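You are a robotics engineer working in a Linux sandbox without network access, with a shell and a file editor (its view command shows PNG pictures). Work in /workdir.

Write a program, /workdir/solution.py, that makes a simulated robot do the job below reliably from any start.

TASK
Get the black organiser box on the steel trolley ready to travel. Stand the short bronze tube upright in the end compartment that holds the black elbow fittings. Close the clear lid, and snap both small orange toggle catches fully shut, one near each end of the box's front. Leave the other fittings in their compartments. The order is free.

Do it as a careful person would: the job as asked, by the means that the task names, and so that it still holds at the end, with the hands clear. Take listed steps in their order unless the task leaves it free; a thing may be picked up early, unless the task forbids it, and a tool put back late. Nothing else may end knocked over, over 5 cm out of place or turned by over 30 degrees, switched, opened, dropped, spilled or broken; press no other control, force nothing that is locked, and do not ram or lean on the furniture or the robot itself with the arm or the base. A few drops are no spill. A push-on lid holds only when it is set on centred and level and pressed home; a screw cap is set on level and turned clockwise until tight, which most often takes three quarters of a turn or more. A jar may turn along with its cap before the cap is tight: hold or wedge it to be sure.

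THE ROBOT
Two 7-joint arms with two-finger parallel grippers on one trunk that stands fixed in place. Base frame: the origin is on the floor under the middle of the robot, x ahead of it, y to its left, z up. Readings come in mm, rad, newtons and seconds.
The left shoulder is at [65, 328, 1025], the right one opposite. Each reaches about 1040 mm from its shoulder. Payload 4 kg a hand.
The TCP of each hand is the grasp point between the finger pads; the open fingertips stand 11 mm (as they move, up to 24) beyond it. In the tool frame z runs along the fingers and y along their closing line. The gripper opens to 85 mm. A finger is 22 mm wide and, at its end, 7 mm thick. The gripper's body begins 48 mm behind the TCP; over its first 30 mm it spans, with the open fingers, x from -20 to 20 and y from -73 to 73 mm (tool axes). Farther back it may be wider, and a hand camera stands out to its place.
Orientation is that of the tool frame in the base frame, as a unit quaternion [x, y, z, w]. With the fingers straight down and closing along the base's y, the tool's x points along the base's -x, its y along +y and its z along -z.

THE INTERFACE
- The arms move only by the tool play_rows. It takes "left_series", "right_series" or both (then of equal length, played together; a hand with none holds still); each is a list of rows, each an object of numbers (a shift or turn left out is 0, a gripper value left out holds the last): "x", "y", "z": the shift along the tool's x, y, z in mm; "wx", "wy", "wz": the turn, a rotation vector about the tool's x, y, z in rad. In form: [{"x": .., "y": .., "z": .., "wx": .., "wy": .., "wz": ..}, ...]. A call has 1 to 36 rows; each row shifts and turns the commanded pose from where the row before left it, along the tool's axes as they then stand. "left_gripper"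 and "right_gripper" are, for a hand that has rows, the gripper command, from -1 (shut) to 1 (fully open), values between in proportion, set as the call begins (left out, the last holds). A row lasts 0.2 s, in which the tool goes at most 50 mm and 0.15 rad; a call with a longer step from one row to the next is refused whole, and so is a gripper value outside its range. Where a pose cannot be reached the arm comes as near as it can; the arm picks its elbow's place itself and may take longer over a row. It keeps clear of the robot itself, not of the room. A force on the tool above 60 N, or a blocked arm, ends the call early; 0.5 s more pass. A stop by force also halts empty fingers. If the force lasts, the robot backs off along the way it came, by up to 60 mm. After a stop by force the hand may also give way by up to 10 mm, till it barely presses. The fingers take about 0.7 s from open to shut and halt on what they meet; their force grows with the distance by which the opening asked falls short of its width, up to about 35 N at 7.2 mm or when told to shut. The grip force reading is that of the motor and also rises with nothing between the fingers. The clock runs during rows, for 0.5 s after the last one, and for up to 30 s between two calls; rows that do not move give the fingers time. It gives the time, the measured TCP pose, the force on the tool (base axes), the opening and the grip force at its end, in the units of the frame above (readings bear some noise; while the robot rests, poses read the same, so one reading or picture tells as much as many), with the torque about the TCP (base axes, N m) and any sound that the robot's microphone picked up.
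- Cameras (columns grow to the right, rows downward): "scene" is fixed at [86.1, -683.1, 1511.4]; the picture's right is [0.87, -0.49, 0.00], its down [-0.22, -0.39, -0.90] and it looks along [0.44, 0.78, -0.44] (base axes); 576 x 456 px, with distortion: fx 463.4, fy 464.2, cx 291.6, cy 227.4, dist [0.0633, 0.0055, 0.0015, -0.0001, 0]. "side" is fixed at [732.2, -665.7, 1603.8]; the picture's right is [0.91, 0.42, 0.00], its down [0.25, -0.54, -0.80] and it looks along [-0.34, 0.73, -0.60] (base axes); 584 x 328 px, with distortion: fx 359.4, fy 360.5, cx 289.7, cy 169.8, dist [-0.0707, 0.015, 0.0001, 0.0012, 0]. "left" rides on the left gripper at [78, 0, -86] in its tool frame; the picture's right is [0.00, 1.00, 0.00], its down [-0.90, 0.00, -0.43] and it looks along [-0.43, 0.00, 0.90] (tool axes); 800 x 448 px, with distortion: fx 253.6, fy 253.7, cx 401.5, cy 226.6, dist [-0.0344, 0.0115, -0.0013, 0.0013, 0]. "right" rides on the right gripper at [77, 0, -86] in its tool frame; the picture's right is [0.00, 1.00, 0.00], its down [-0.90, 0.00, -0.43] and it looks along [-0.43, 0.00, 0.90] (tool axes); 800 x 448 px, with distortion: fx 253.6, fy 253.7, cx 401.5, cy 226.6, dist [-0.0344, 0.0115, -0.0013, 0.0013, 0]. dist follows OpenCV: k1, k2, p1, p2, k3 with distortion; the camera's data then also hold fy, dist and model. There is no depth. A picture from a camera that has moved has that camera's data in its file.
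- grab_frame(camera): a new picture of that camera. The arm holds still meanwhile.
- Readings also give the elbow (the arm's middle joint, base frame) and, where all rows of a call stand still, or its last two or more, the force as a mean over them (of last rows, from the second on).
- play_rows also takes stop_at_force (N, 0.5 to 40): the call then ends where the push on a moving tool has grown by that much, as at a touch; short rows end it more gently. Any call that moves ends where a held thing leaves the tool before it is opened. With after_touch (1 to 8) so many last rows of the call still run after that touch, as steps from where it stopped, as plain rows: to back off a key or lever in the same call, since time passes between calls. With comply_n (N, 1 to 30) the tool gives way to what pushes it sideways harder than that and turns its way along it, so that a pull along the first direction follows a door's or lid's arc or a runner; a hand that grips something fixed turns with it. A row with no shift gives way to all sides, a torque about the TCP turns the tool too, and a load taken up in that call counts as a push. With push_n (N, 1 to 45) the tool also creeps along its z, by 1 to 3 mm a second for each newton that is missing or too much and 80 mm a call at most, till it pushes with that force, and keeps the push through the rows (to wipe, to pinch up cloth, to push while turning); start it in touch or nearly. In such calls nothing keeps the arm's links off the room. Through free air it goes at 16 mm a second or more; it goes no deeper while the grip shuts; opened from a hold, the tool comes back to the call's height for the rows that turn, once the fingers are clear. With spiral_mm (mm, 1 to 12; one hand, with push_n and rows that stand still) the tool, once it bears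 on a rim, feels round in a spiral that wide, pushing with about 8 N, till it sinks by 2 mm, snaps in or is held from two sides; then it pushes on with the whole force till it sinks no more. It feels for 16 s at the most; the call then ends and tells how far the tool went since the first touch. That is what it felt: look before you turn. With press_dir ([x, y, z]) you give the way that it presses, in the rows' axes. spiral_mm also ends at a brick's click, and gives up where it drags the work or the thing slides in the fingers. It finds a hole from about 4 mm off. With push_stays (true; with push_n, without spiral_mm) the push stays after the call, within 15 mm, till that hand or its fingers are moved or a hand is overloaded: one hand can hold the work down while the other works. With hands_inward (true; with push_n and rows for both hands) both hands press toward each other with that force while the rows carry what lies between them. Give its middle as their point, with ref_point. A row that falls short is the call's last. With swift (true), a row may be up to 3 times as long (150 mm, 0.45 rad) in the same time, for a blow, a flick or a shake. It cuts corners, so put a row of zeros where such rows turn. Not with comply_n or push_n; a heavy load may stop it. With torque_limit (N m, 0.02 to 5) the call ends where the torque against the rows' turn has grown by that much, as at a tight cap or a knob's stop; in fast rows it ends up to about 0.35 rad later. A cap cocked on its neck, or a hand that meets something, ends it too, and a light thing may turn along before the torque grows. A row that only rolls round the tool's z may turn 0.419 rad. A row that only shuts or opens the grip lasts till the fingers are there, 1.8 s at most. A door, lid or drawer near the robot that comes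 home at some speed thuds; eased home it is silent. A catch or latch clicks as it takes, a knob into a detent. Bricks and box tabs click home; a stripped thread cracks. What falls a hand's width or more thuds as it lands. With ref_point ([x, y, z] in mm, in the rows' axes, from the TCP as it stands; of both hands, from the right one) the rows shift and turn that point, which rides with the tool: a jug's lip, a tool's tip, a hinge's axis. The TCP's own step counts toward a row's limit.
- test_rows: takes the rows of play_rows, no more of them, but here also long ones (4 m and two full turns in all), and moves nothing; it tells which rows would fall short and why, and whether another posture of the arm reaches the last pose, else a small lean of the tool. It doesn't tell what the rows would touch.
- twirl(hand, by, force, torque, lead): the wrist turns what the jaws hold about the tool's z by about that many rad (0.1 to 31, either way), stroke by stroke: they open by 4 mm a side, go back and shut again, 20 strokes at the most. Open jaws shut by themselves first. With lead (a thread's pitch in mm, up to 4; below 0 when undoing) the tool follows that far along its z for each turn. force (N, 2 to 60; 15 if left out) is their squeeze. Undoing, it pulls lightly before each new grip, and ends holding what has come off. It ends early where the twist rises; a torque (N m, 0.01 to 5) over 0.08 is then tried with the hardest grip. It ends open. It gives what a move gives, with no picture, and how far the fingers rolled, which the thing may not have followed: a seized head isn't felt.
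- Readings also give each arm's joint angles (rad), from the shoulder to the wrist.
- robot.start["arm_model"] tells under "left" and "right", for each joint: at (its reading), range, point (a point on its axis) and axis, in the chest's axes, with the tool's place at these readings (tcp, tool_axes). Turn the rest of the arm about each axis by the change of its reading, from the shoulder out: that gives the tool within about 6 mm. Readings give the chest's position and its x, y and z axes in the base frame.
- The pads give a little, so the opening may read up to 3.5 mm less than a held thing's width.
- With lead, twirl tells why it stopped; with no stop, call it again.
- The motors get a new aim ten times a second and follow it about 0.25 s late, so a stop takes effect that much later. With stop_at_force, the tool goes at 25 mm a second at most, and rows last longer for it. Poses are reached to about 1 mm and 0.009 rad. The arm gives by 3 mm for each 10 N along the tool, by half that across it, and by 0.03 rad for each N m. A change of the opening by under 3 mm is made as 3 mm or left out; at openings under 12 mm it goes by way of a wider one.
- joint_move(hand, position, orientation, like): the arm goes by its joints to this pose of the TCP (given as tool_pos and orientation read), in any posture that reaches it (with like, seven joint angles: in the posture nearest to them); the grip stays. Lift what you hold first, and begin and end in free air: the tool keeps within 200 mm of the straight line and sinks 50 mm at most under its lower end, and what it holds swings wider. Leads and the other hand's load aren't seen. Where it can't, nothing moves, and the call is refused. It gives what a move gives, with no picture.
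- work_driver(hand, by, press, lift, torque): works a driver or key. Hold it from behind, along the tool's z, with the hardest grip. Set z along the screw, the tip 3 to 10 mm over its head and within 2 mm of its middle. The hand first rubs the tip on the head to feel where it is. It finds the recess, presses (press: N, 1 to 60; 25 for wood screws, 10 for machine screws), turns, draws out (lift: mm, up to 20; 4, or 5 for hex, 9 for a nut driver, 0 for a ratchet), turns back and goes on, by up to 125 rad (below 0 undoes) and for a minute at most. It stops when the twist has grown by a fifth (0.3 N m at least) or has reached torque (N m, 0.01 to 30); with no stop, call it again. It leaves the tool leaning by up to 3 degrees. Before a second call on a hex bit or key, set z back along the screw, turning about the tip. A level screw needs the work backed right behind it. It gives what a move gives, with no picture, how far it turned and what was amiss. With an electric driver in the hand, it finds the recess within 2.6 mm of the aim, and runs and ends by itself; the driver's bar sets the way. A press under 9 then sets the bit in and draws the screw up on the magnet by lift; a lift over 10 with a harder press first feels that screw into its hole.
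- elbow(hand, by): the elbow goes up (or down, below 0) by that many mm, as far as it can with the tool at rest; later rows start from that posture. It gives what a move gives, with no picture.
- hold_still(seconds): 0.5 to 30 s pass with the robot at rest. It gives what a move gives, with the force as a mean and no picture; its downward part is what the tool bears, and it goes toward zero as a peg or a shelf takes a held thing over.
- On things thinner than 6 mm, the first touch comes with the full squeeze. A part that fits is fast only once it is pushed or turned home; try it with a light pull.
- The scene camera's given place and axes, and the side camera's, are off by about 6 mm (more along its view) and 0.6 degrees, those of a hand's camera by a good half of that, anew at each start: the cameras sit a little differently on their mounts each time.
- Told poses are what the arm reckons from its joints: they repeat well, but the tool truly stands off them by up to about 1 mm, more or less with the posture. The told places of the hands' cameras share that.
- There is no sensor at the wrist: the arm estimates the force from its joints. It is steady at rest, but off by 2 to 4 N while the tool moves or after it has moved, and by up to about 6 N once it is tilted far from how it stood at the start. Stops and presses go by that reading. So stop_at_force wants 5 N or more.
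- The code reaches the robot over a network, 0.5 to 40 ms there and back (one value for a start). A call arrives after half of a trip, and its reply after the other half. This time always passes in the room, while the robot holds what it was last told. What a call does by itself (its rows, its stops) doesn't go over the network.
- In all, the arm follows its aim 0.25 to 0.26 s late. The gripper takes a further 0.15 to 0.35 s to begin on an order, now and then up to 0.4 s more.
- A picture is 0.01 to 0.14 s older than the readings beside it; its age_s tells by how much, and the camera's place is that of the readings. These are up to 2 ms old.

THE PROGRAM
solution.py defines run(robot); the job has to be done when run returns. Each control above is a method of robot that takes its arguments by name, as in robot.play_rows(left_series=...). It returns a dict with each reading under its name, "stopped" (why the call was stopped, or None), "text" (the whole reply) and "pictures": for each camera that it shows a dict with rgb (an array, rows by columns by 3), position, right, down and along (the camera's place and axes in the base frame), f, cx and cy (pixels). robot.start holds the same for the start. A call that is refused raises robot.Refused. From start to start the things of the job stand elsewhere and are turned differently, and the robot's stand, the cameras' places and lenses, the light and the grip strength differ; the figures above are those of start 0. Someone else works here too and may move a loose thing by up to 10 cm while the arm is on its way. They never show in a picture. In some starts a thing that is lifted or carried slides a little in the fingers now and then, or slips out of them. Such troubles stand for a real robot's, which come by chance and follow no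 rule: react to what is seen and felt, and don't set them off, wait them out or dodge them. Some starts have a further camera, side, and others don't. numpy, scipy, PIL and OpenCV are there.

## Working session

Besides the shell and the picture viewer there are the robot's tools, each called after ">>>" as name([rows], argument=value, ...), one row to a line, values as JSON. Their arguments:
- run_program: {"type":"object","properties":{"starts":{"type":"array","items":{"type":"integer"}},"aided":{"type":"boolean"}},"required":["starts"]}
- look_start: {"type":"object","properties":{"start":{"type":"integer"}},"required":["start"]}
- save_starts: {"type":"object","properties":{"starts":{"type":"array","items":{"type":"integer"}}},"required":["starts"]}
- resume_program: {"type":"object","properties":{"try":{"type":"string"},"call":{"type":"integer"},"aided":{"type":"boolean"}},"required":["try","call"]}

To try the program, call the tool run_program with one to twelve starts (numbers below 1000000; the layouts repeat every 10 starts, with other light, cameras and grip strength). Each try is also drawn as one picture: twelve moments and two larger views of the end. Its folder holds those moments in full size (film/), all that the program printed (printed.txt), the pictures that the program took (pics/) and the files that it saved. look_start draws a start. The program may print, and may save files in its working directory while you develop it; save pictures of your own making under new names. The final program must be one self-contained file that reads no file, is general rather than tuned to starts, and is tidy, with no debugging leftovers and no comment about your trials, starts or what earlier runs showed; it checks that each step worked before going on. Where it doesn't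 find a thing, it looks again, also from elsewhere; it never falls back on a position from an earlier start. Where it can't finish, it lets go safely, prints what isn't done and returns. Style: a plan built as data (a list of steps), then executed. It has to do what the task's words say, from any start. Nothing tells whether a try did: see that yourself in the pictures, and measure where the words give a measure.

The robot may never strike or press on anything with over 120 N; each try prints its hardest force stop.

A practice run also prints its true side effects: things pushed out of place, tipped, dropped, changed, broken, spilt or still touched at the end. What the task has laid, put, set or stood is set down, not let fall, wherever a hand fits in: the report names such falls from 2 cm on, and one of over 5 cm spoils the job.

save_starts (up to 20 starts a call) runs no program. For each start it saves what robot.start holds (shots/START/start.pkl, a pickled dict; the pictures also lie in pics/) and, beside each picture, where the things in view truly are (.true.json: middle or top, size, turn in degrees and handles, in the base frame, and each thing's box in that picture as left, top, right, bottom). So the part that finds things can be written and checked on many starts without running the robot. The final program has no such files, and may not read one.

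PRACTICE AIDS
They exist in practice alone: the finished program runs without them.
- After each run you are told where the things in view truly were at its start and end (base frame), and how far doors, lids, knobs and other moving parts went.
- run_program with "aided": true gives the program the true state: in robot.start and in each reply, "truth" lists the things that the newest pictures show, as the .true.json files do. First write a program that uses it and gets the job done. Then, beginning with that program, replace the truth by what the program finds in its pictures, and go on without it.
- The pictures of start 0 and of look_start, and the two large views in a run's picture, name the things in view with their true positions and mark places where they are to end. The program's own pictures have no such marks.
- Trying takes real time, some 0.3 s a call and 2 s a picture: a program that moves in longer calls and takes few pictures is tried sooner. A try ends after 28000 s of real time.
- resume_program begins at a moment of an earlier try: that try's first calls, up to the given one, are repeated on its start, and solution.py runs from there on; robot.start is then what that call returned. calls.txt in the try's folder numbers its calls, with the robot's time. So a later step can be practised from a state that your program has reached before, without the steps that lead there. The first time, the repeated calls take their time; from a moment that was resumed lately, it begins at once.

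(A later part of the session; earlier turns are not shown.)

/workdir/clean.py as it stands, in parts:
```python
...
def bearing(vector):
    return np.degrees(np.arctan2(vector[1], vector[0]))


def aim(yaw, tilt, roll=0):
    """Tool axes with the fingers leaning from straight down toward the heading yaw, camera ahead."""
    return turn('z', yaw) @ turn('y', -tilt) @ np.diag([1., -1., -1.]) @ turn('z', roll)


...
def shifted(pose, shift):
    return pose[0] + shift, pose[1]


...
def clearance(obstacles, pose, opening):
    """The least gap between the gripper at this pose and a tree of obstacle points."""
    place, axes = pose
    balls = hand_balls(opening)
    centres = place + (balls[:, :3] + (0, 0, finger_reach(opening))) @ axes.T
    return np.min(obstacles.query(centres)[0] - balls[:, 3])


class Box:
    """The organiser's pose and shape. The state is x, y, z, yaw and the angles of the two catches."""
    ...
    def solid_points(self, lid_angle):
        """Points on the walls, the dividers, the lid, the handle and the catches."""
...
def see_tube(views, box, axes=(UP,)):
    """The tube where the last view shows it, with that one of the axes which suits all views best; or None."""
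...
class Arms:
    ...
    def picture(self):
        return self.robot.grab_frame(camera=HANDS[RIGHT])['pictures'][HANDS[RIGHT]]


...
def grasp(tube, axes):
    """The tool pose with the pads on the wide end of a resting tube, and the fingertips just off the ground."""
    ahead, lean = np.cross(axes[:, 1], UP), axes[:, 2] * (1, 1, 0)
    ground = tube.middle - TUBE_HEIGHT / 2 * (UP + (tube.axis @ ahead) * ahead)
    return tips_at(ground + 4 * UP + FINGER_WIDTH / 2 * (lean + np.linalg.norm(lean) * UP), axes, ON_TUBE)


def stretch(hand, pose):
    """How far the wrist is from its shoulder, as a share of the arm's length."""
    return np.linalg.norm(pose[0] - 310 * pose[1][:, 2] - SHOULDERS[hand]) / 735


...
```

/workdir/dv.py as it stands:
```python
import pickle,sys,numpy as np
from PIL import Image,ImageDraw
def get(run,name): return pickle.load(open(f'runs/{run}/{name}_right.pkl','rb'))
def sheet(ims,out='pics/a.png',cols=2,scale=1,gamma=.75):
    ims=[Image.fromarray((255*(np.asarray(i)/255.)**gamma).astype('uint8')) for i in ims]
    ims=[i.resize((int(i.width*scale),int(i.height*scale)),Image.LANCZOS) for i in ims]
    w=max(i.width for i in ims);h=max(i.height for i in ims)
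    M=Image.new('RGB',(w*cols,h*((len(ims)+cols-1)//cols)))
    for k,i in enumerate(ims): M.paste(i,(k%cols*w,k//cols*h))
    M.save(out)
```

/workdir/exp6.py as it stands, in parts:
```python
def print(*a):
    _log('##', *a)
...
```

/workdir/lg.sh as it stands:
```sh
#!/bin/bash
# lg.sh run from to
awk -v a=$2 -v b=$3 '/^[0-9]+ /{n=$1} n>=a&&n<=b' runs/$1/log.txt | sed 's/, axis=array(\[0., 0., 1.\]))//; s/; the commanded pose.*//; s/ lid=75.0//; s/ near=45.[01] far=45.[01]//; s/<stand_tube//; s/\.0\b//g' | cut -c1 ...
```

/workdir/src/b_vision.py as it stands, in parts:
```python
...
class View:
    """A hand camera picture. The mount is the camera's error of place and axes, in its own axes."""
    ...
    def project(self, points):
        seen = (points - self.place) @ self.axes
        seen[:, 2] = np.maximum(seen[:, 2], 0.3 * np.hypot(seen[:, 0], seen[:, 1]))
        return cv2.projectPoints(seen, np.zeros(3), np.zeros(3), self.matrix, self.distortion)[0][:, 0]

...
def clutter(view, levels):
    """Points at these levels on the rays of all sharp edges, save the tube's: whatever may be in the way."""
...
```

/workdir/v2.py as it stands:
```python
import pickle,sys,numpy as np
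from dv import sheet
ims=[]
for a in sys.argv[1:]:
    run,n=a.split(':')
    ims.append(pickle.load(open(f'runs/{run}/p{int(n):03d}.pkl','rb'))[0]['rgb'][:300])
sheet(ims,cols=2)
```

>>> run_program(starts=[2,6,8,0], aided=true)

```text
start 2: the program ran to its end; ended at 674 s after 522 calls; force stops 0; side effects: count bush tipped; picture: runs/014_start2/film.png
truly, at the start (base frame, mm): bronze bush middle [601.0, 309.0, 931.0], turned 139.0 degrees; organiser box front compartment top [597.0, -180.0, 924.0], turned 0.0 degrees; organiser box lid middle [686.0, -70.0, 1076.0], turned to 75.0 degrees (shut 0.0, open 100.0); near organiser catch middle [470.0, -195.0, 957.0], turned to 45.0 degrees (shut 0.0, open 70.0); far organiser catch middle [470.0, 55.0, 957.0], turned to 45.0 degrees (shut 0.0, open 70.0); six millimetre elbow fitting middle [518.0, -199.0, 932.0], turned -4.0 degrees; six millimetre elbow fitting middle [519.0, -160.0, 932.0], turned 0.0 degrees; six millimetre elbow fitting middle [559.0, -159.0, 932.0], turned 1.0 degrees; six millimetre elbow fitting middle [598.0, -199.0, 932.0], turned 0.0 degrees; slot nut middle [522.0, -104.0, 928.0], turned -5.0 degrees; slot nut middle [552.0, -103.0, 928.0], turned 4.0 degrees; slot nut middle [582.0, -103.0, 928.0], turned 0.0 degrees; six millimetre elbow fitting middle [674.0, -201.0, 932.0], turned -2.0 degrees; organiser box middle [590.0, -70.0, 942.0], turned 0.0 degrees; slot nut middle [641.0, -104.0, 928.0], turned -3.0 degrees; six millimetre push-in fitting middle [520.0, 6.0, 938.0], turned 2.0 degrees
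truly, at the end (base frame, mm): bronze bush middle [509.0, -172.0, 951.0], turned -152.0 degrees; organiser box front compartment top [597.0, -180.0, 924.0], turned 0.0 degrees; organiser box lid middle [686.0, -70.0, 1076.0], turned to 74.9 degrees (shut 0.0, open 100.0); near organiser catch middle [470.0, -195.0, 957.0], turned to 45.1 degrees (shut 0.0, open 70.0); far organiser catch middle [469.0, 55.0, 957.0], turned to 45.1 degrees (shut 0.0, open 70.0); six millimetre elbow fitting middle [518.0, -201.0, 932.0], turned -3.0 degrees; six millimetre elbow fitting middle [518.0, -161.0, 932.0], turned 0.0 degrees; six millimetre elbow fitting middle [560.0, -159.0, 932.0], turned 1.0 degrees; six millimetre elbow fitting middle [597.0, -199.0, 932.0], turned 0.0 degrees; slot nut middle [517.0, -105.0, 928.0], turned 6.0 degrees; slot nut middle [542.0, -95.0, 928.0], turned 12.0 degrees; six millimetre elbow fitting middle [673.0, -197.0, 932.0], turned -2.0 degrees; slot nut middle [609.0, -99.0, 928.0], turned 47.0 degrees; organiser box middle [589.0, -70.0, 942.0], turned 0.0 degrees; slot nut middle [641.0, -104.0, 928.0], turned -3.0 degrees; six millimetre push-in fitting middle [520.0, 6.0, 938.0], turned 2.0 degrees
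truly, parts that move: organiser box lid turns from 0 (shut) to 100 (open) degrees: 75 at the start, 74.9 to 75 on the way, 74.9 at the end; near organiser catch turns from 0 (shut) to 70 (open) degrees: 45 at the start, 45 to 45.1 on the way, 45.1 at the end; far organiser catch turns from 0 (shut) to 70 (open) degrees: 45 at the start, 45 to 45.1 on the way, 45.1 at the end

start 6: the program ran to its end; ended at 470 s after 345 calls; force stops 0; side effects: none; picture: runs/014_start6/film.png
truly, at the start (base frame, mm): bronze bush middle [493.0, 298.0, 931.0], turned -159.0 degrees; organiser box front compartment top [570.0, -180.0, 924.0], turned 0.0 degrees; organiser box lid middle [659.0, -70.0, 1076.0], turned to 75.0 degrees (shut 0.0, open 100.0); near organiser catch middle [443.0, -195.0, 957.0], turned to 45.0 degrees (shut 0.0, open 70.0); far organiser catch middle [443.0, 55.0, 957.0], turned to 45.0 degrees (shut 0.0, open 70.0); six millimetre elbow fitting middle [491.0, -199.0, 932.0], turned -4.0 degrees; six millimetre elbow fitting middle [492.0, -160.0, 932.0], turned 0.0 degrees; six millimetre elbow fitting middle [532.0, -159.0, 932.0], turned 1.0 degrees; six millimetre elbow fitting middle [571.0, -199.0, 932.0], turned 0.0 degrees; slot nut middle [495.0, -104.0, 928.0], turned -5.0 degrees; slot nut middle [525.0, -103.0, 928.0], turned 4.0 degrees; slot nut middle [555.0, -103.0, 928.0], turned 0.0 degrees; six millimetre elbow fitting middle [647.0, -201.0, 932.0], turned -2.0 degrees; organiser box middle [563.0, -70.0, 942.0], turned 0.0 degrees; slot nut middle [614.0, -104.0, 928.0], turned -3.0 degrees; six millimetre push-in fitting middle [493.0, 6.0, 938.0], turned 2.0 degrees
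truly, at the end (base frame, mm): bronze bush middle [612.0, -168.0, 935.0], turned 176.0 degrees; organiser box front compartment top [569.0, -180.0, 924.0], turned 0.0 degrees; organiser box lid middle [658.0, -69.0, 1076.0], turned to 74.9 degrees (shut 0.0, open 100.0); near organiser catch middle [443.0, -195.0, 957.0], turned to 45.1 degrees (shut 0.0, open 70.0); far organiser catch middle [441.0, 55.0, 957.0], turned to 45.1 degrees (shut 0.0, open 70.0); six millimetre elbow fitting middle [491.0, -199.0, 932.0], turned -4.0 degrees; six millimetre elbow fitting middle [491.0, -160.0, 932.0], turned 1.0 degrees; six millimetre elbow fitting middle [531.0, -159.0, 932.0], turned 1.0 degrees; six millimetre elbow fitting middle [570.0, -199.0, 932.0], turned 0.0 degrees; slot nut middle [494.0, -104.0, 928.0], turned -5.0 degrees; slot nut middle [524.0, -103.0, 928.0], turned 5.0 degrees; slot nut middle [554.0, -103.0, 928.0], turned 0.0 degrees; six millimetre elbow fitting middle [651.0, -202.0, 932.0], turned -2.0 degrees; organiser box middle [562.0, -70.0, 942.0], turned 0.0 degrees; slot nut middle [613.0, -104.0, 928.0], turned -3.0 degrees; slot nut middle [644.0, -103.0, 928.0], turned -1.0 degrees
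truly, parts that move: organiser box lid turns from 0 (shut) to 100 (open) degrees: 75 at the start, 74.9 to 75 on the way, 74.9 at the end; near organiser catch turns from 0 (shut) to 70 (open) degrees: 45 at the start, 45 to 45.1 on the way, 45.1 at the end; far organiser catch turns from 0 (shut) to 70 (open) degrees: 45 at the start, 45 to 45.1 on the way, 45.1 at the end

start 8: the program ran to its end; ended at 288 s after 201 calls; force stops 0; side effects: count bush tipped; count bush on the floor; picture: runs/014_start8/film.png
truly, at the start (base frame, mm): bronze bush middle [584.0, 203.0, 931.0], turned -152.0 degrees; organiser box front compartment top [630.0, -154.0, 924.0], turned 0.0 degrees; organiser box lid middle [719.0, -44.0, 1076.0], turned to 75.0 degrees (shut 0.0, open 100.0); near organiser catch middle [503.0, -169.0, 957.0], turned to 45.0 degrees (shut 0.0, open 70.0); far organiser catch middle [503.0, 81.0, 957.0], turned to 45.0 degrees (shut 0.0, open 70.0); six millimetre elbow fitting middle [551.0, -173.0, 932.0], turned -4.0 degrees; six millimetre elbow fitting middle [552.0, -134.0, 932.0], turned 0.0 degrees; six millimetre elbow fitting middle [592.0, -133.0, 932.0], turned 1.0 degrees; six millimetre elbow fitting middle [631.0, -173.0, 932.0], turned 0.0 degrees; slot nut middle [555.0, -78.0, 928.0], turned -5.0 degrees; slot nut middle [585.0, -77.0, 928.0], turned 4.0 degrees; six millimetre push-in fitting middle [553.0, 32.0, 938.0], turned 2.0 degrees; slot nut middle [615.0, -77.0, 928.0], turned 0.0 degrees; six millimetre elbow fitting middle [707.0, -175.0, 932.0], turned -2.0 degrees; six millimetre push-in fitting middle [605.0, 30.0, 938.0], turned 1.0 degrees; organiser box middle [623.0, -44.0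, 942.0], turned 0.0 degrees
truly, at the end (base frame, mm): bronze bush middle [796.0, 1092.0, 11.0], turned -168.0 degrees; organiser box front compartment top [630.0, -154.0, 924.0], turned 0.0 degrees; organiser box lid middle [719.0, -44.0, 1076.0], turned to 75.0 degrees (shut 0.0, open 100.0); near organiser catch middle [503.0, -169.0, 957.0], turned to 45.0 degrees (shut 0.0, open 70.0); far organiser catch middle [503.0, 81.0, 957.0], turned to 45.0 degrees (shut 0.0, open 70.0); six millimetre elbow fitting middle [551.0, -173.0, 932.0], turned -4.0 degrees; six millimetre elbow fitting middle [552.0, -134.0, 932.0], turned 0.0 degrees; six millimetre elbow fitting middle [592.0, -133.0, 932.0], turned 1.0 degrees; six millimetre elbow fitting middle [631.0, -173.0, 932.0], turned 0.0 degrees; slot nut middle [555.0, -78.0, 928.0], turned -5.0 degrees; slot nut middle [585.0, -77.0, 928.0], turned 4.0 degrees; slot nut middle [615.0, -77.0, 928.0], turned 0.0 degrees; six millimetre elbow fitting middle [707.0, -174.0, 932.0], turned -2.0 degrees; organiser box middle [623.0, -44.0, 942.0], turned 0.0 degrees; slot nut middle [674.0, -78.0, 928.0], turned -3.0 degrees; six millimetre push-in fitting middle [553.0, 32.0, 938.0], turned 2.0 degrees
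truly, parts that move: organiser box lid turns from 0 (shut) to 100 (open) degrees: 75 at the start, 75 to 75 on the way, 75 at the end; near organiser catch turns from 0 (shut) to 70 (open) degrees: 45 at the start, 45 to 45 on the way, 45 at the end; far organiser catch turns from 0 (shut) to 70 (open) degrees: 45 at the start, 45 to 45 on the way, 45 at the end

start 0: the program ran to its end; ended at 228 s after 180 calls; force stops 0; side effects: count bush tipped; count bush was dropped, not set down; picture: runs/014_start0/film.png
truly, at the start (base frame, mm): bronze bush middle [595.0, 235.0, 931.0], turned 154.0 degrees; organiser box front compartment top [586.0, -230.0, 924.0], turned 0.0 degrees; organiser box lid middle [675.0, -120.0, 1076.0], turned to 75.0 degrees (shut 0.0, open 100.0); near organiser catch middle [459.0, -245.0, 957.0], turned to 45.0 degrees (shut 0.0, open 70.0); far organiser catch middle [459.0, 5.0, 957.0], turned to 45.0 degrees (shut 0.0, open 70.0); six millimetre elbow fitting middle [507.0, -249.0, 932.0], turned -4.0 degrees; six millimetre elbow fitting middle [508.0, -210.0, 932.0], turned 0.0 degrees; six millimetre elbow fitting middle [548.0, -209.0, 932.0], turned 1.0 degrees; six millimetre elbow fitting middle [587.0, -249.0, 932.0], turned 0.0 degrees; slot nut middle [511.0, -154.0, 928.0], turned -5.0 degrees; slot nut middle [541.0, -153.0, 928.0], turned 4.0 degrees; slot nut middle [571.0, -153.0, 928.0], turned 0.0 degrees; organiser box middle [579.0, -120.0, 942.0], turned 0.0 degrees; six millimetre elbow fitting middle [663.0, -251.0, 932.0], turned -2.0 degrees; slot nut middle [630.0, -154.0, 928.0], turned -3.0 degrees; six millimetre push-in fitting middle [509.0, -44.0, 938.0], turned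 2.0 degrees
truly, at the end (base frame, mm): 
truly, parts that move: organiser box lid turns from 0 (shut) to 100 (open) degrees: 75 at the start, 75 to 75 on the way, 75 at the end; near organiser catch turns from 0 (shut) to 70 (open) degrees: 45 at the start, 45 to 45 on the way, 45 at the end; far organiser catch turns from 0 (shut) to 70 (open) degrees: 45 at the start, 45 to 45 on the way, 45 at the end
```

```bash
cd /workdir; for r in runs/014_*; do echo $r; grep -h "^@@\|^##\|> choose\|Error" $r/log.txt | sed 's/np.float64//g; s/stand the tube in it: //' | cut -c1-170; done
```

```text
runs/014_start0
   > choose (-1, 'yaw', 30, 'tilt', 30, 'room', (6.1), 'strain', (0.89))
@@ trial 0 dropped at -42 168 call 60: ['tube [-407.6  125.5 -862.1] tilt 180']
## the tube was not found
## the tube was not found
## the tube was not found
## the tube was not found
## the tube was not found
## the tube was not found
@@ result False call 172 took 127s ['tube [-407.4  126.  -862.2] tilt 180']
runs/014_start2
   > choose (-1, 'yaw', 30, 'tilt', 30, 'room', (16.5), 'strain', (0.96))
@@ trial 0 dropped at -1 -60 call 60: ['tube [-77.7   6.4  16.4] tilt 0']
   > choose (-1, 'yaw', 30, 'tilt', 30, 'room', (0.1), 'strain', (0.56))
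## the fingers met something on their way to the tube
   > choose None
   > choose (-1, 'yaw', -150, 'tilt', -12, 'room', (1.4), 'strain', (0.7))
   > choose (-1, 'yaw', -120, 'tilt', -25, 'room', (23.7), 'strain', (0.83))
## it had to be turned up or brought into the open first
   > choose (-1, 'yaw', 30, 'tilt', 30, 'room', (22.9), 'strain', (0.8))
@@ result True call 179 took 162s ['tube [  39.  -100.6   16.4] tilt 0']
   > choose (-1, 'yaw', 15, 'tilt', 40, 'room', (5.9), 'strain', (0.56))
@@ trial 1 dropped at -23 -51 call 225: ['tube [-31.  -30.4  21.4] tilt 26']
   > choose None
   > choose (1, 'yaw', -75, 'tilt', 55, 'room', (-1.8), 'strain', (0.64))
   > choose (1, 'yaw', -30, 'tilt', 55, 'room', (17.7), 'strain', (0.39))
## it had to be turned up or brought into the open first
   > choose (-1, 'yaw', 30, 'tilt', 30, 'room', (20.8), 'strain', (0.79))
@@ result True call 311 took 114s ['tube [ 39.3 -98.2  16.4] tilt 0']
   > choose (-1, 'yaw', 15, 'tilt', 40, 'room', (4.2), 'strain', (0.57))
@@ drop failed Trouble('the tube has been moved')
   > choose (-1, 'yaw', 30, 'tilt', 50, 'room', (-1.0), 'strain', (0.55))
@@ trial 3 dropped at -41 -91 call 390: ['tube [ -85.9 -101.5   32.4] tilt 180']
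## the tube is no longer where it was seen
## the tube is no longer where it was seen
## the tube is no longer where it was seen
## the tube is no longer where it was seen
## the tube is no longer where it was seen
## the tube is no longer where it was seen
@@ result False call 514 took 140s ['tube [ -85.9 -101.5   32.5] tilt 180']
runs/014_start6
@@ drop failed Trouble('the tube is no longer where it was seen')
   > choose (-1, 'yaw', 30, 'tilt', 30, 'room', (25.9), 'strain', (0.85))
@@ trial 1 dropped at -40 157 call 86: ['tube [-32.6 230.7  14.5] tilt 100']
   > choose (1, 'yaw', 0, 'tilt', 55, 'room', (4.3), 'strain', (0.39))
   > choose (1, 'yaw', 150, 'tilt', -25, 'room', (26.3), 'strain', (0.57))
## it had to be turned up or brought into the open first
   > choose (-1, 'yaw', 30, 'tilt', 30, 'room', (21.8), 'strain', (0.78))
@@ result True call 172 took 119s ['tube [ 41.5 -99.1  18.4] tilt 0']
   > choose (-1, 'yaw', 30, 'tilt', 40, 'room', (5.9), 'strain', (0.55))
@@ drop failed Trouble('stopped in row 5 (right hand): the held thing left the tool; the commanded pose is now the measured one')
   > choose (-1, 'yaw', 30, 'tilt', 40, 'room', (6.6), 'strain', (0.56))
@@ trial 3 dropped at -18 54 call 256: ['tube [-74.4  70.8  18.4] tilt 180']
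   > choose (1, 'yaw', 90, 'tilt', -12, 'room', (-1.3), 'strain', (0.75))
   > choose (1, 'yaw', -30, 'tilt', 55, 'room', (6.9), 'strain', (0.37))
## stopped in row 20 (left hand): the held thing left the tool; the commanded pose is now the measured one
   > choose (-1, 'yaw', 0, 'tilt', 30, 'room', (4.1), 'strain', (0.79))
@@ result True call 337 took 106s ['tube [  42.1 -100.5   18.4] tilt 0']
runs/014_start8
   > choose (-1, 'yaw', 30, 'tilt', 30, 'room', (21.9), 'strain', (0.84))
@@ drop failed Trouble('stopped in row 6 (right hand): the held thing left the tool; the commanded pose is now the measured one')
   > choose (-1, 'yaw', 30, 'tilt', 30, 'room', (21.9), 'strain', (0.85))
@@ trial 1 dropped at -31 55 call 98: ['tube [-62.9 104.1  16.2] tilt 100']
   > choose (1, 'yaw', 92, 'tilt', -25, 'room', (4.3), 'strain', (0.76))
   > choose (1, 'yaw', 0, 'tilt', 55, 'room', (16.5), 'strain', (0.41))
## it had to be turned up or brought into the open first
## it found no way there; nothing moved
## it found no way there; nothing moved
## it found no way there; nothing moved
   > choose (1, 'yaw', 168, 'tilt', -12, 'room', (5.3), 'strain', (0.72))
   > choose (1, 'yaw', 0, 'tilt', 55, 'room', (16.7), 'strain', (0.41))
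## stopped in row 5 (left hand): the held thing left the tool; the commanded pose is now the measured one
## the tube was not found
@@ result False call 190 took 141s ['tube [ 163.3 1135.5 -907.8] tilt 100']
```

```bash
cd /workdir && sed -i 's/; s\/\\.0\\b\/\/g/; s\/<_drop\/\/; s\/ F=\\[[^]]*, \\([^],]*\\)\\]\/ Fz=\\1\/; s\/ box=.*\/\/; s\/stopped in row\/row\/; s\/\\.0\\b\/\/g/' lg.sh && ./lg.sh 014_start8 30 36 170 | grep -v "TEST\|guess_box"; echo ...; ./lg.sh 014_start8 110 190 175 | grep -v "TEST\|guess_box\|locate_box\|fit_box\|find_tube\|look_into\|look_at_tube<inspect_tube r"
```

```text
30 t=54.8 look_at_tube<inspect_tube r [510.2, 160.3, 1042.8] Fz=-0.4 o=85.1 j=[0.5, 0.6, -0.8, 1.5, 1.1, 0.8, -1.1] 
31 PIC look_at_tube<inspect_tube bush=([584, 203, 931], -152, 0)
   > see_tube [585.4 204.5 929.8] polar 0 dir 0
33 t=56.4 look_at_tube<inspect_tube r [557.6, 189.2, 1008] Fz=-1 o=85.1 j=[0.5, 0.7, -0.7, 1.3, 1.1, 0.8, -1.1] 
34 PIC look_at_tube<inspect_tube bush=([584, 203, 931], -152, 0)
   > see_tube [584.7 204.2 929.8] polar 0 dir 0
   > choose (-1, 'yaw', 30, 'tilt', 30, 'room', np.float64(21.9), 'strain', np.float64(0.84))
36 t=58.4 grip<pick_tube r [557.3, 188.5, 1008.6] Fz=-1.6 o=40.1 j=[0.5, 0.7, -0.7, 1.3, 1.1, 0.8, -1.1] 
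...
112 PIC look_at_tube<inspect_tube bush=([568, 61, 935], 68, 100)
   > see_tube [569.2  62.  933.8] polar 100 dir 170
114 t=154.4 withdraw<turn_up r [379.1, -335.1, 1129.8] Fz=-0.3 o=85.1 j=[0.2, -0.2, 0.1, 1.9, 0, 1.2, -0] 
115 t=155.7 make_ready<withdraw<turn_up r [379.9, -334.7, 1129.7] Fz=-0.5 o=85.1 j=[-0, -0.2, -0, 1.9, -0, 1.2, 0] 
   > choose (1, 'yaw', 92, 'tilt', -25, 'room', np.float64(4.3), 'strain', np.float64(0.76))
117 t=157.6 grip<pick_tube<turn_up l [300.5, 480, 1130.1] Fz=0.8 o=40.5 j=[-0.3, -0.1, 0.3, 1.7, 0, 1.6, 0.2] 
119 t=162 travel<pick_tube<turn_up l [570.1, 65.9, 1014] Fz=0.4 o=40.5 j=[0.3, 0.6, 0.1, 1.3, -0.5, 1.2, -1.7] 
120 t=164.5 pick_tube<turn_up l [569.3, 65.6, 983.8] Fz=0.4 o=40.5 j=[0.3, 0.6, 0.1, 1.4, -0.5, 1.1, -1.6] 
121 t=165.6 pick_tube<turn_up l [568.4, 65.5, 982.9] Fz=0.3 o=40.5 j=[0.3, 0.6, 0.1, 1.4, -0.5, 1.1, -1.7] 
122 t=168.1 pick_tube<turn_up l [569.5, 65.2, 953.3] Fz=0.5 o=40.5 j=[0.3, 0.6, 0, 1.4, -0.5, 1.1, -1.6] 
123 t=169.2 pick_tube<turn_up l [569.6, 65.3, 953.4] Fz=0.1 o=40.5 j=[0.3, 0.6, 0, 1.4, -0.5, 1.1, -1.6] 
124 t=170.3 grip<pick_tube<turn_up l [569.6, 65.3, 953.4] Fz=0.4 o=22 j=[0.3, 0.6, 0, 1.4, -0.5, 1.1, -1.6] 
125 t=172.2 pick_tube<turn_up l [568.7, 65.3, 1015.2] Fz=-3.6 o=22 j=[0.3, 0.6, 0.1, 1.3, -0.5, 1.2, -1.7] 
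   > choose (1, 'yaw', 0, 'tilt', 55, 'room', np.float64(16.5), 'strain', np.float64(0.41))
128 t=177.8 travel<put_on_bench<turn_up l [573, 201.4, 1007.7] Fz=0.8 o=22 j=[1.5, 0.7, 1.6, 2.3, 1.1, -0.6, -1.6] 
129 t=179.5 set_down<put_on_bench<turn_up l [572.5, 201.7, 971.6] Fz=1.1 o=22 j=[1.4, 0.9, 1.6, 2.3, 1, -0.7, -1.6] 
130 t=181.4 set_down<put_on_bench<turn_up l [572.5, 201.5, 951.6] Fz=0.7 o=22 j=[1.4, 0.9, 1.5, 2.4, 0.9, -0.7, -1.5] 
131 t=183.9 set_down<put_on_bench<turn_up l [572.8, 201.6, 942.7] Fz=7.3 o=22 j=[1.4, 1, 1.5, 2.4, 0.9, -0.7, -1.5] 
132 t=185.6 grip<set_down<put_on_bench<turn_up l [572.7, 201.6, 942.7] Fz=1.4 o=40.5 j=[1.4, 1, 1.5, 2.4, 0.9, -0.7, -1.5] 
133 t=187.9 set_down<put_on_bench<turn_up l [572.6, 201.8, 1004.9] Fz=0.5 o=40.5 j=[1.5, 0.7, 1.6, 2.3, 1.1, -0.5, -1.6] 
## stand the tube in it: it had to be turned up or brought into the open first
134 t=188.6 make_ready<withdraw<get_ready r [379.9, -334.6, 1129.7] Fz=-1.2 o=85.1 j=[-0, -0.2, -0, 1.9, -0, 1.2, 0] 
136 t=192.6 withdraw<get_ready l [379.6, 335.4, 1129.4] Fz=-0.6 o=40.5 j=[1.9, 0.4, 2.5, 1.9, 2.7, -1.4, -2.5] 
## stand the tube in it: it found no way there; nothing moved
137 t=193.3 make_ready<withdraw<get_ready r [380.1, -335.2, 1129.8] Fz=-1 o=85.1 j=[-0, -0.2, -0, 1.8, -0, 1.2, 0] 
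## stand the tube in it: it found no way there; nothing moved
138 t=194 make_ready<withdraw<get_ready r [380.1, -335.2, 1129.9] Fz=-1 o=85.1 j=[-0, -0.2, -0, 1.8, -0, 1.2, 0] 
## stand the tube in it: it found no way there; nothing moved
139 t=194.7 make_ready<withdraw<get_ready r [380.1, -335.2, 1129.9] Fz=-0.9 o=85.1 j=[-0, -0.2, -0, 1.8, -0, 1.2, 0] 
140 t=208.6 make_ready<withdraw<get_ready l [380.2, 335.2, 1130] Fz=-1.3 o=40.5 j=[-0, -0.2, -0, 1.8, -0, 1.2, 0] 
141 t=210.7 get_ready l [299.8, 480, 1129.3] Fz=0.4 o=40.5 j=[-0.2, -0.1, 0.3, 1.7, 0, 1.6, 0.2] 
142 t=211.4 grip<get_ready r [380, -335.1, 1130] Fz=-0.5 o=85.1 j=[-0, -0.2, -0, 1.8, -0, 1.2, 0] 
   > see_tube [596.9 204.2 929.8] polar 0 dir 0
153 PIC look_at_tube<inspect_tube bush=([594, 203, 931], 3, 100)
   > see_tube [597.1 204.6 929.8] polar 0 dir 0
156 PIC look_at_tube<inspect_tube bush=([594, 203, 931], 3, 100)
   > see_tube [594.9 205.3 929.8] polar 100 dir 90
158 t=230.3 withdraw<turn_up r [378.3, -334.7, 1129.2] Fz=0.6 o=85.1 j=[-0.3, -0.2, -0.2, 1.9, -0.1, 1.2, 0.1] 
159 t=231.6 make_ready<withdraw<turn_up r [379.5, -334.9, 1129.8] Fz=-0.3 o=85.1 j=[-0.1, -0.2, -0, 1.9, -0, 1.2, 0] 
   > choose (1, 'yaw', 168, 'tilt', -12, 'room', np.float64(5.3), 'strain', np.float64(0.72))
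161 t=232.7 grip<pick_tube<turn_up l [299.7, 479.9, 1129.5] Fz=0.2 o=40.5 j=[-0.2, -0.1, 0.3, 1.7, 0, 1.6, 0.2] 
163 t=238 travel<pick_tube<turn_up l [594.6, 206.4, 1015.9] Fz=1.6 o=40.5 j=[0.4, 0.4, 0.3, 1.4, -0.1, 1.1, -3.1] 
164 t=240.9 pick_tube<turn_up l [594.1, 206.3, 978.4] Fz=2 o=40.5 j=[0.5, 0.5, 0.4, 1.5, -0.2, 1, -3] 
165 t=242.1 pick_tube<turn_up l [594.1, 205.1, 978.4] Fz=1.4 o=40.5 j=[0.5, 0.5, 0.4, 1.5, -0.2, 1, -3] 
166 t=244.6 pick_tube<turn_up l [594.8, 204.8, 948.1] Fz=0.6 o=40.5 j=[0.5, 0.5, 0.4, 1.5, -0.3, 0.9, -2.9] 
167 t=245.7 pick_tube<turn_up l [594.6, 205.6, 948.4] Fz=0.7 o=40.5 j=[0.5, 0.5, 0.4, 1.5, -0.3, 0.9, -2.9] 
168 t=247 grip<pick_tube<turn_up l [594.7, 205.4, 948.9] Fz=0 o=22 j=[0.5, 0.5, 0.4, 1.5, -0.3, 0.9, -2.9] 
169 t=248.9 pick_tube<turn_up l [593.9, 205.6, 1017.9] Fz=-1 o=22 j=[0.5, 0.5, 0.5, 1.4, -0.2, 1.1, -3] 
   > choose (1, 'yaw', 0, 'tilt', 55, 'room', np.float64(16.7), 'strain', np.float64(0.41))
172 t=250.8 travel<put_on_bench<turn_up l [591.6, 204.5, 1016.5] Fz=-0.1 o=0 j=[0.6, 0.5, 0.5, 1.4, -0, 1.1, -2.7] ['row 5 (left hand): the held thing left the tool
## stand the tube in it: row 5 (left hand): the held thing left the tool
173 t=251.5 make_ready<withdraw<get_ready r [379.5, -334.8, 1129.9] Fz=0.3 o=85.1 j=[-0.1, -0.2, -0, 1.9, -0, 1.2, 0] ['heard: thud, thud, thud']
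175 t=258 withdraw<get_ready l [379.9, 334.9, 1130.3] Fz=-0.8 o=0 j=[1.2, -0.4, 0.7, 1.9, 0.4, 1.3, -0.5] 
176 t=261.8 make_ready<withdraw<get_ready l [379.6, 334.4, 1129.6] Fz=0.5 o=0 j=[-0.1, -0.2, -0, 1.9, -0, 1.2, 0] 
177 t=263.9 get_ready l [300.3, 480.6, 1130.3] Fz=-1.1 o=0 j=[-0.2, -0.1, 0.3, 1.7, 0, 1.6, 0.2] 
178 t=264.6 grip<get_ready r [379.5, -334.8, 1129.9] Fz=-0.5 o=85.1 j=[-0.1, -0.2, -0, 1.9, -0, 1.2, 0] 
   > see_tube None
   > see_tube None
   > see_tube None
## stand the tube in it: the tube was not found
@@ result False call 190 took 141s ['tube [ 163.3 1135.5 -907.8] tilt 100']
```

```bash
cd /workdir && cat > t13.py <<'EOF'
import numpy as np, pickle, sys, re, cv2, clean as C
np.set_printoptions(precision=1,suppress=True,linewidth=200)
from scipy.spatial import cKDTree
def load(run,n):
    log=open(f'runs/{run}/log.txt').read()
    log=log[:re.search(rf'^{n} PIC',log,re.M).start()]
    m=re.findall(r'fit_box \[([^]]*)\] \[([^]]*)\]',log)[-1]
    box=C.Box(np.array(m[0].split(),float)); mount=np.array(m[1].split(),float)
    p=pickle.load(open(f'runs/{run}/p{n:03d}.pkl','rb'))
    return box,C.View(p[0],mount),p[1]
if __name__=='__main__':
    run=sys.argv[1]; ns=list(map(int,sys.argv[2:]))
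    box,v0,_=load(run,ns[0]); _,v1,_=load(run,ns[1])
    tube=C.see_tube([v0,v1],box,C.RESTING_AXES); print(tube)
    around=C.clutter(v0,box.origin[2]+np.array([8,19,30]))
    ob=cKDTree(np.vstack([box.solid_points(75),around])); ob2=cKDTree(box.solid_points(75))
    for d in (0,90,180,270):
        yaw=C.bearing(tube.axis)+d
        print(yaw,[(t,round(C.stretch(1,C.grasp(tube,C.aim(yaw,t))),2).item(),*[round(min(C.clearance(o,C.shifted(C.grasp(tube,C.aim(yaw,t)),r*C.UP),40) for r in (0,15,30,60))) for o in (ob,ob2)]) for t in C.TILTS])
    im=v0.picture['rgb'].copy()
    for u in v0.project(around).astype(int):
        if 0<=u[0]<800 and 0<=u[1]<448: im[u[1],u[0]]=(255,0,0)
    cv2.imwrite('pics/a.png',np.hstack([im[:300],v1.picture['rgb'][:300]])[...,::-1])
EOF
python3 t13.py 014_start8 153 156
```

```text
Tube(middle=array([594.7, 205.4, 929.8]), axis=array([ 0. ,  1. , -0.2]))
89.99999999999999 [(55, 0.91, -2, 0), (40, 0.88, -2, 21), (25, 0.86, -1, 36), (10, 0.83, -1, 43), (0, 0.81, -2, 53), (-12, 0.79, -2, 61), (-25, 0.77, -2, 60)]
180.0 [(55, 1.1, 8, 22), (40, 1.04, 7, 30), (25, 0.96, 8, 32), (10, 0.87, 7, 34), (0, 0.8, 7, 34), (-12, 0.72, 8, 34), (-25, 0.63, 5, 33)]
270.0 [(55, 0.75, -1, 61), (40, 0.76, 0, 60), (25, 0.77, -2, 60), (10, 0.79, -1, 60), (0, 0.81, -2, 53), (-12, 0.83, -1, 41), (-25, 0.86, -1, 36)]
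360.0 [(55, 0.42, 1, 21), (40, 0.52, 2, 30), (25, 0.63, 5, 33), (10, 0.73, 8, 34), (0, 0.8, 7, 34), (-12, 0.88, 8, 34), (-25, 0.96, 8, 32)]
```

View /workdir/pics/a.png

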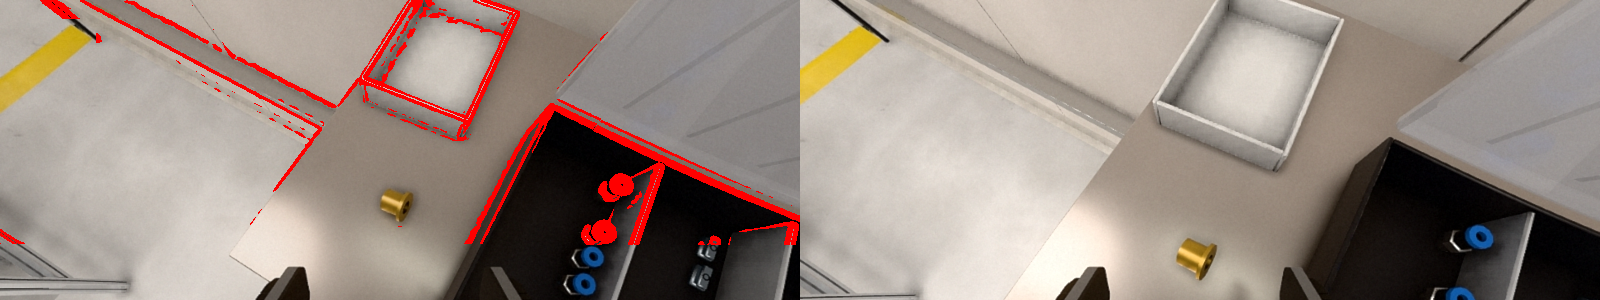

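```bash
cd /workdir && ./lg.sh 014_start2 398 412 150 | grep "PIC\|see_tube"; ./lg.sh 014_start2 330 346 150 | grep "PIC\|see_tube\|@@"; python3 v2.py 014_start2:390 $(./lg.sh 014_start2 398 412 | grep "PIC find_tube\|PIC look_at" | awk '{print "014_start2:"$1}' | tail -3)
```

```text
398 PIC find_tube bush=([509, -172, 951], -152, 180) lid=74.9
   > see_tube [ 511.7 -199.4  933.5] polar 0 dir 0
401 PIC look_at_tube<inspect_tube bush=([509, -172, 951], -152, 180) lid=74.9
   > see_tube [ 519.1 -164.1  933.5] polar 0 dir 0
404 PIC look_at_tube<inspect_tube bush=([509, -172, 951], -152, 180) lid=74.9
   > see_tube [ 509.1 -171.5  933.5] polar 180 dir -180
331 PIC look_at_tube<inspect_tube bush=([634, -169, 935], 3, 0) lid=74.9
   > see_tube [ 632.9 -168.8  933.6] polar 0 dir 0
337 PIC pick_tube bush=([663, -159, 935], 8, 0) lid=74.9
   > see_tube [ 662.  -158.7  933.6] polar 0 dir 0
@@ drop failed Trouble('the tube has been moved')
```

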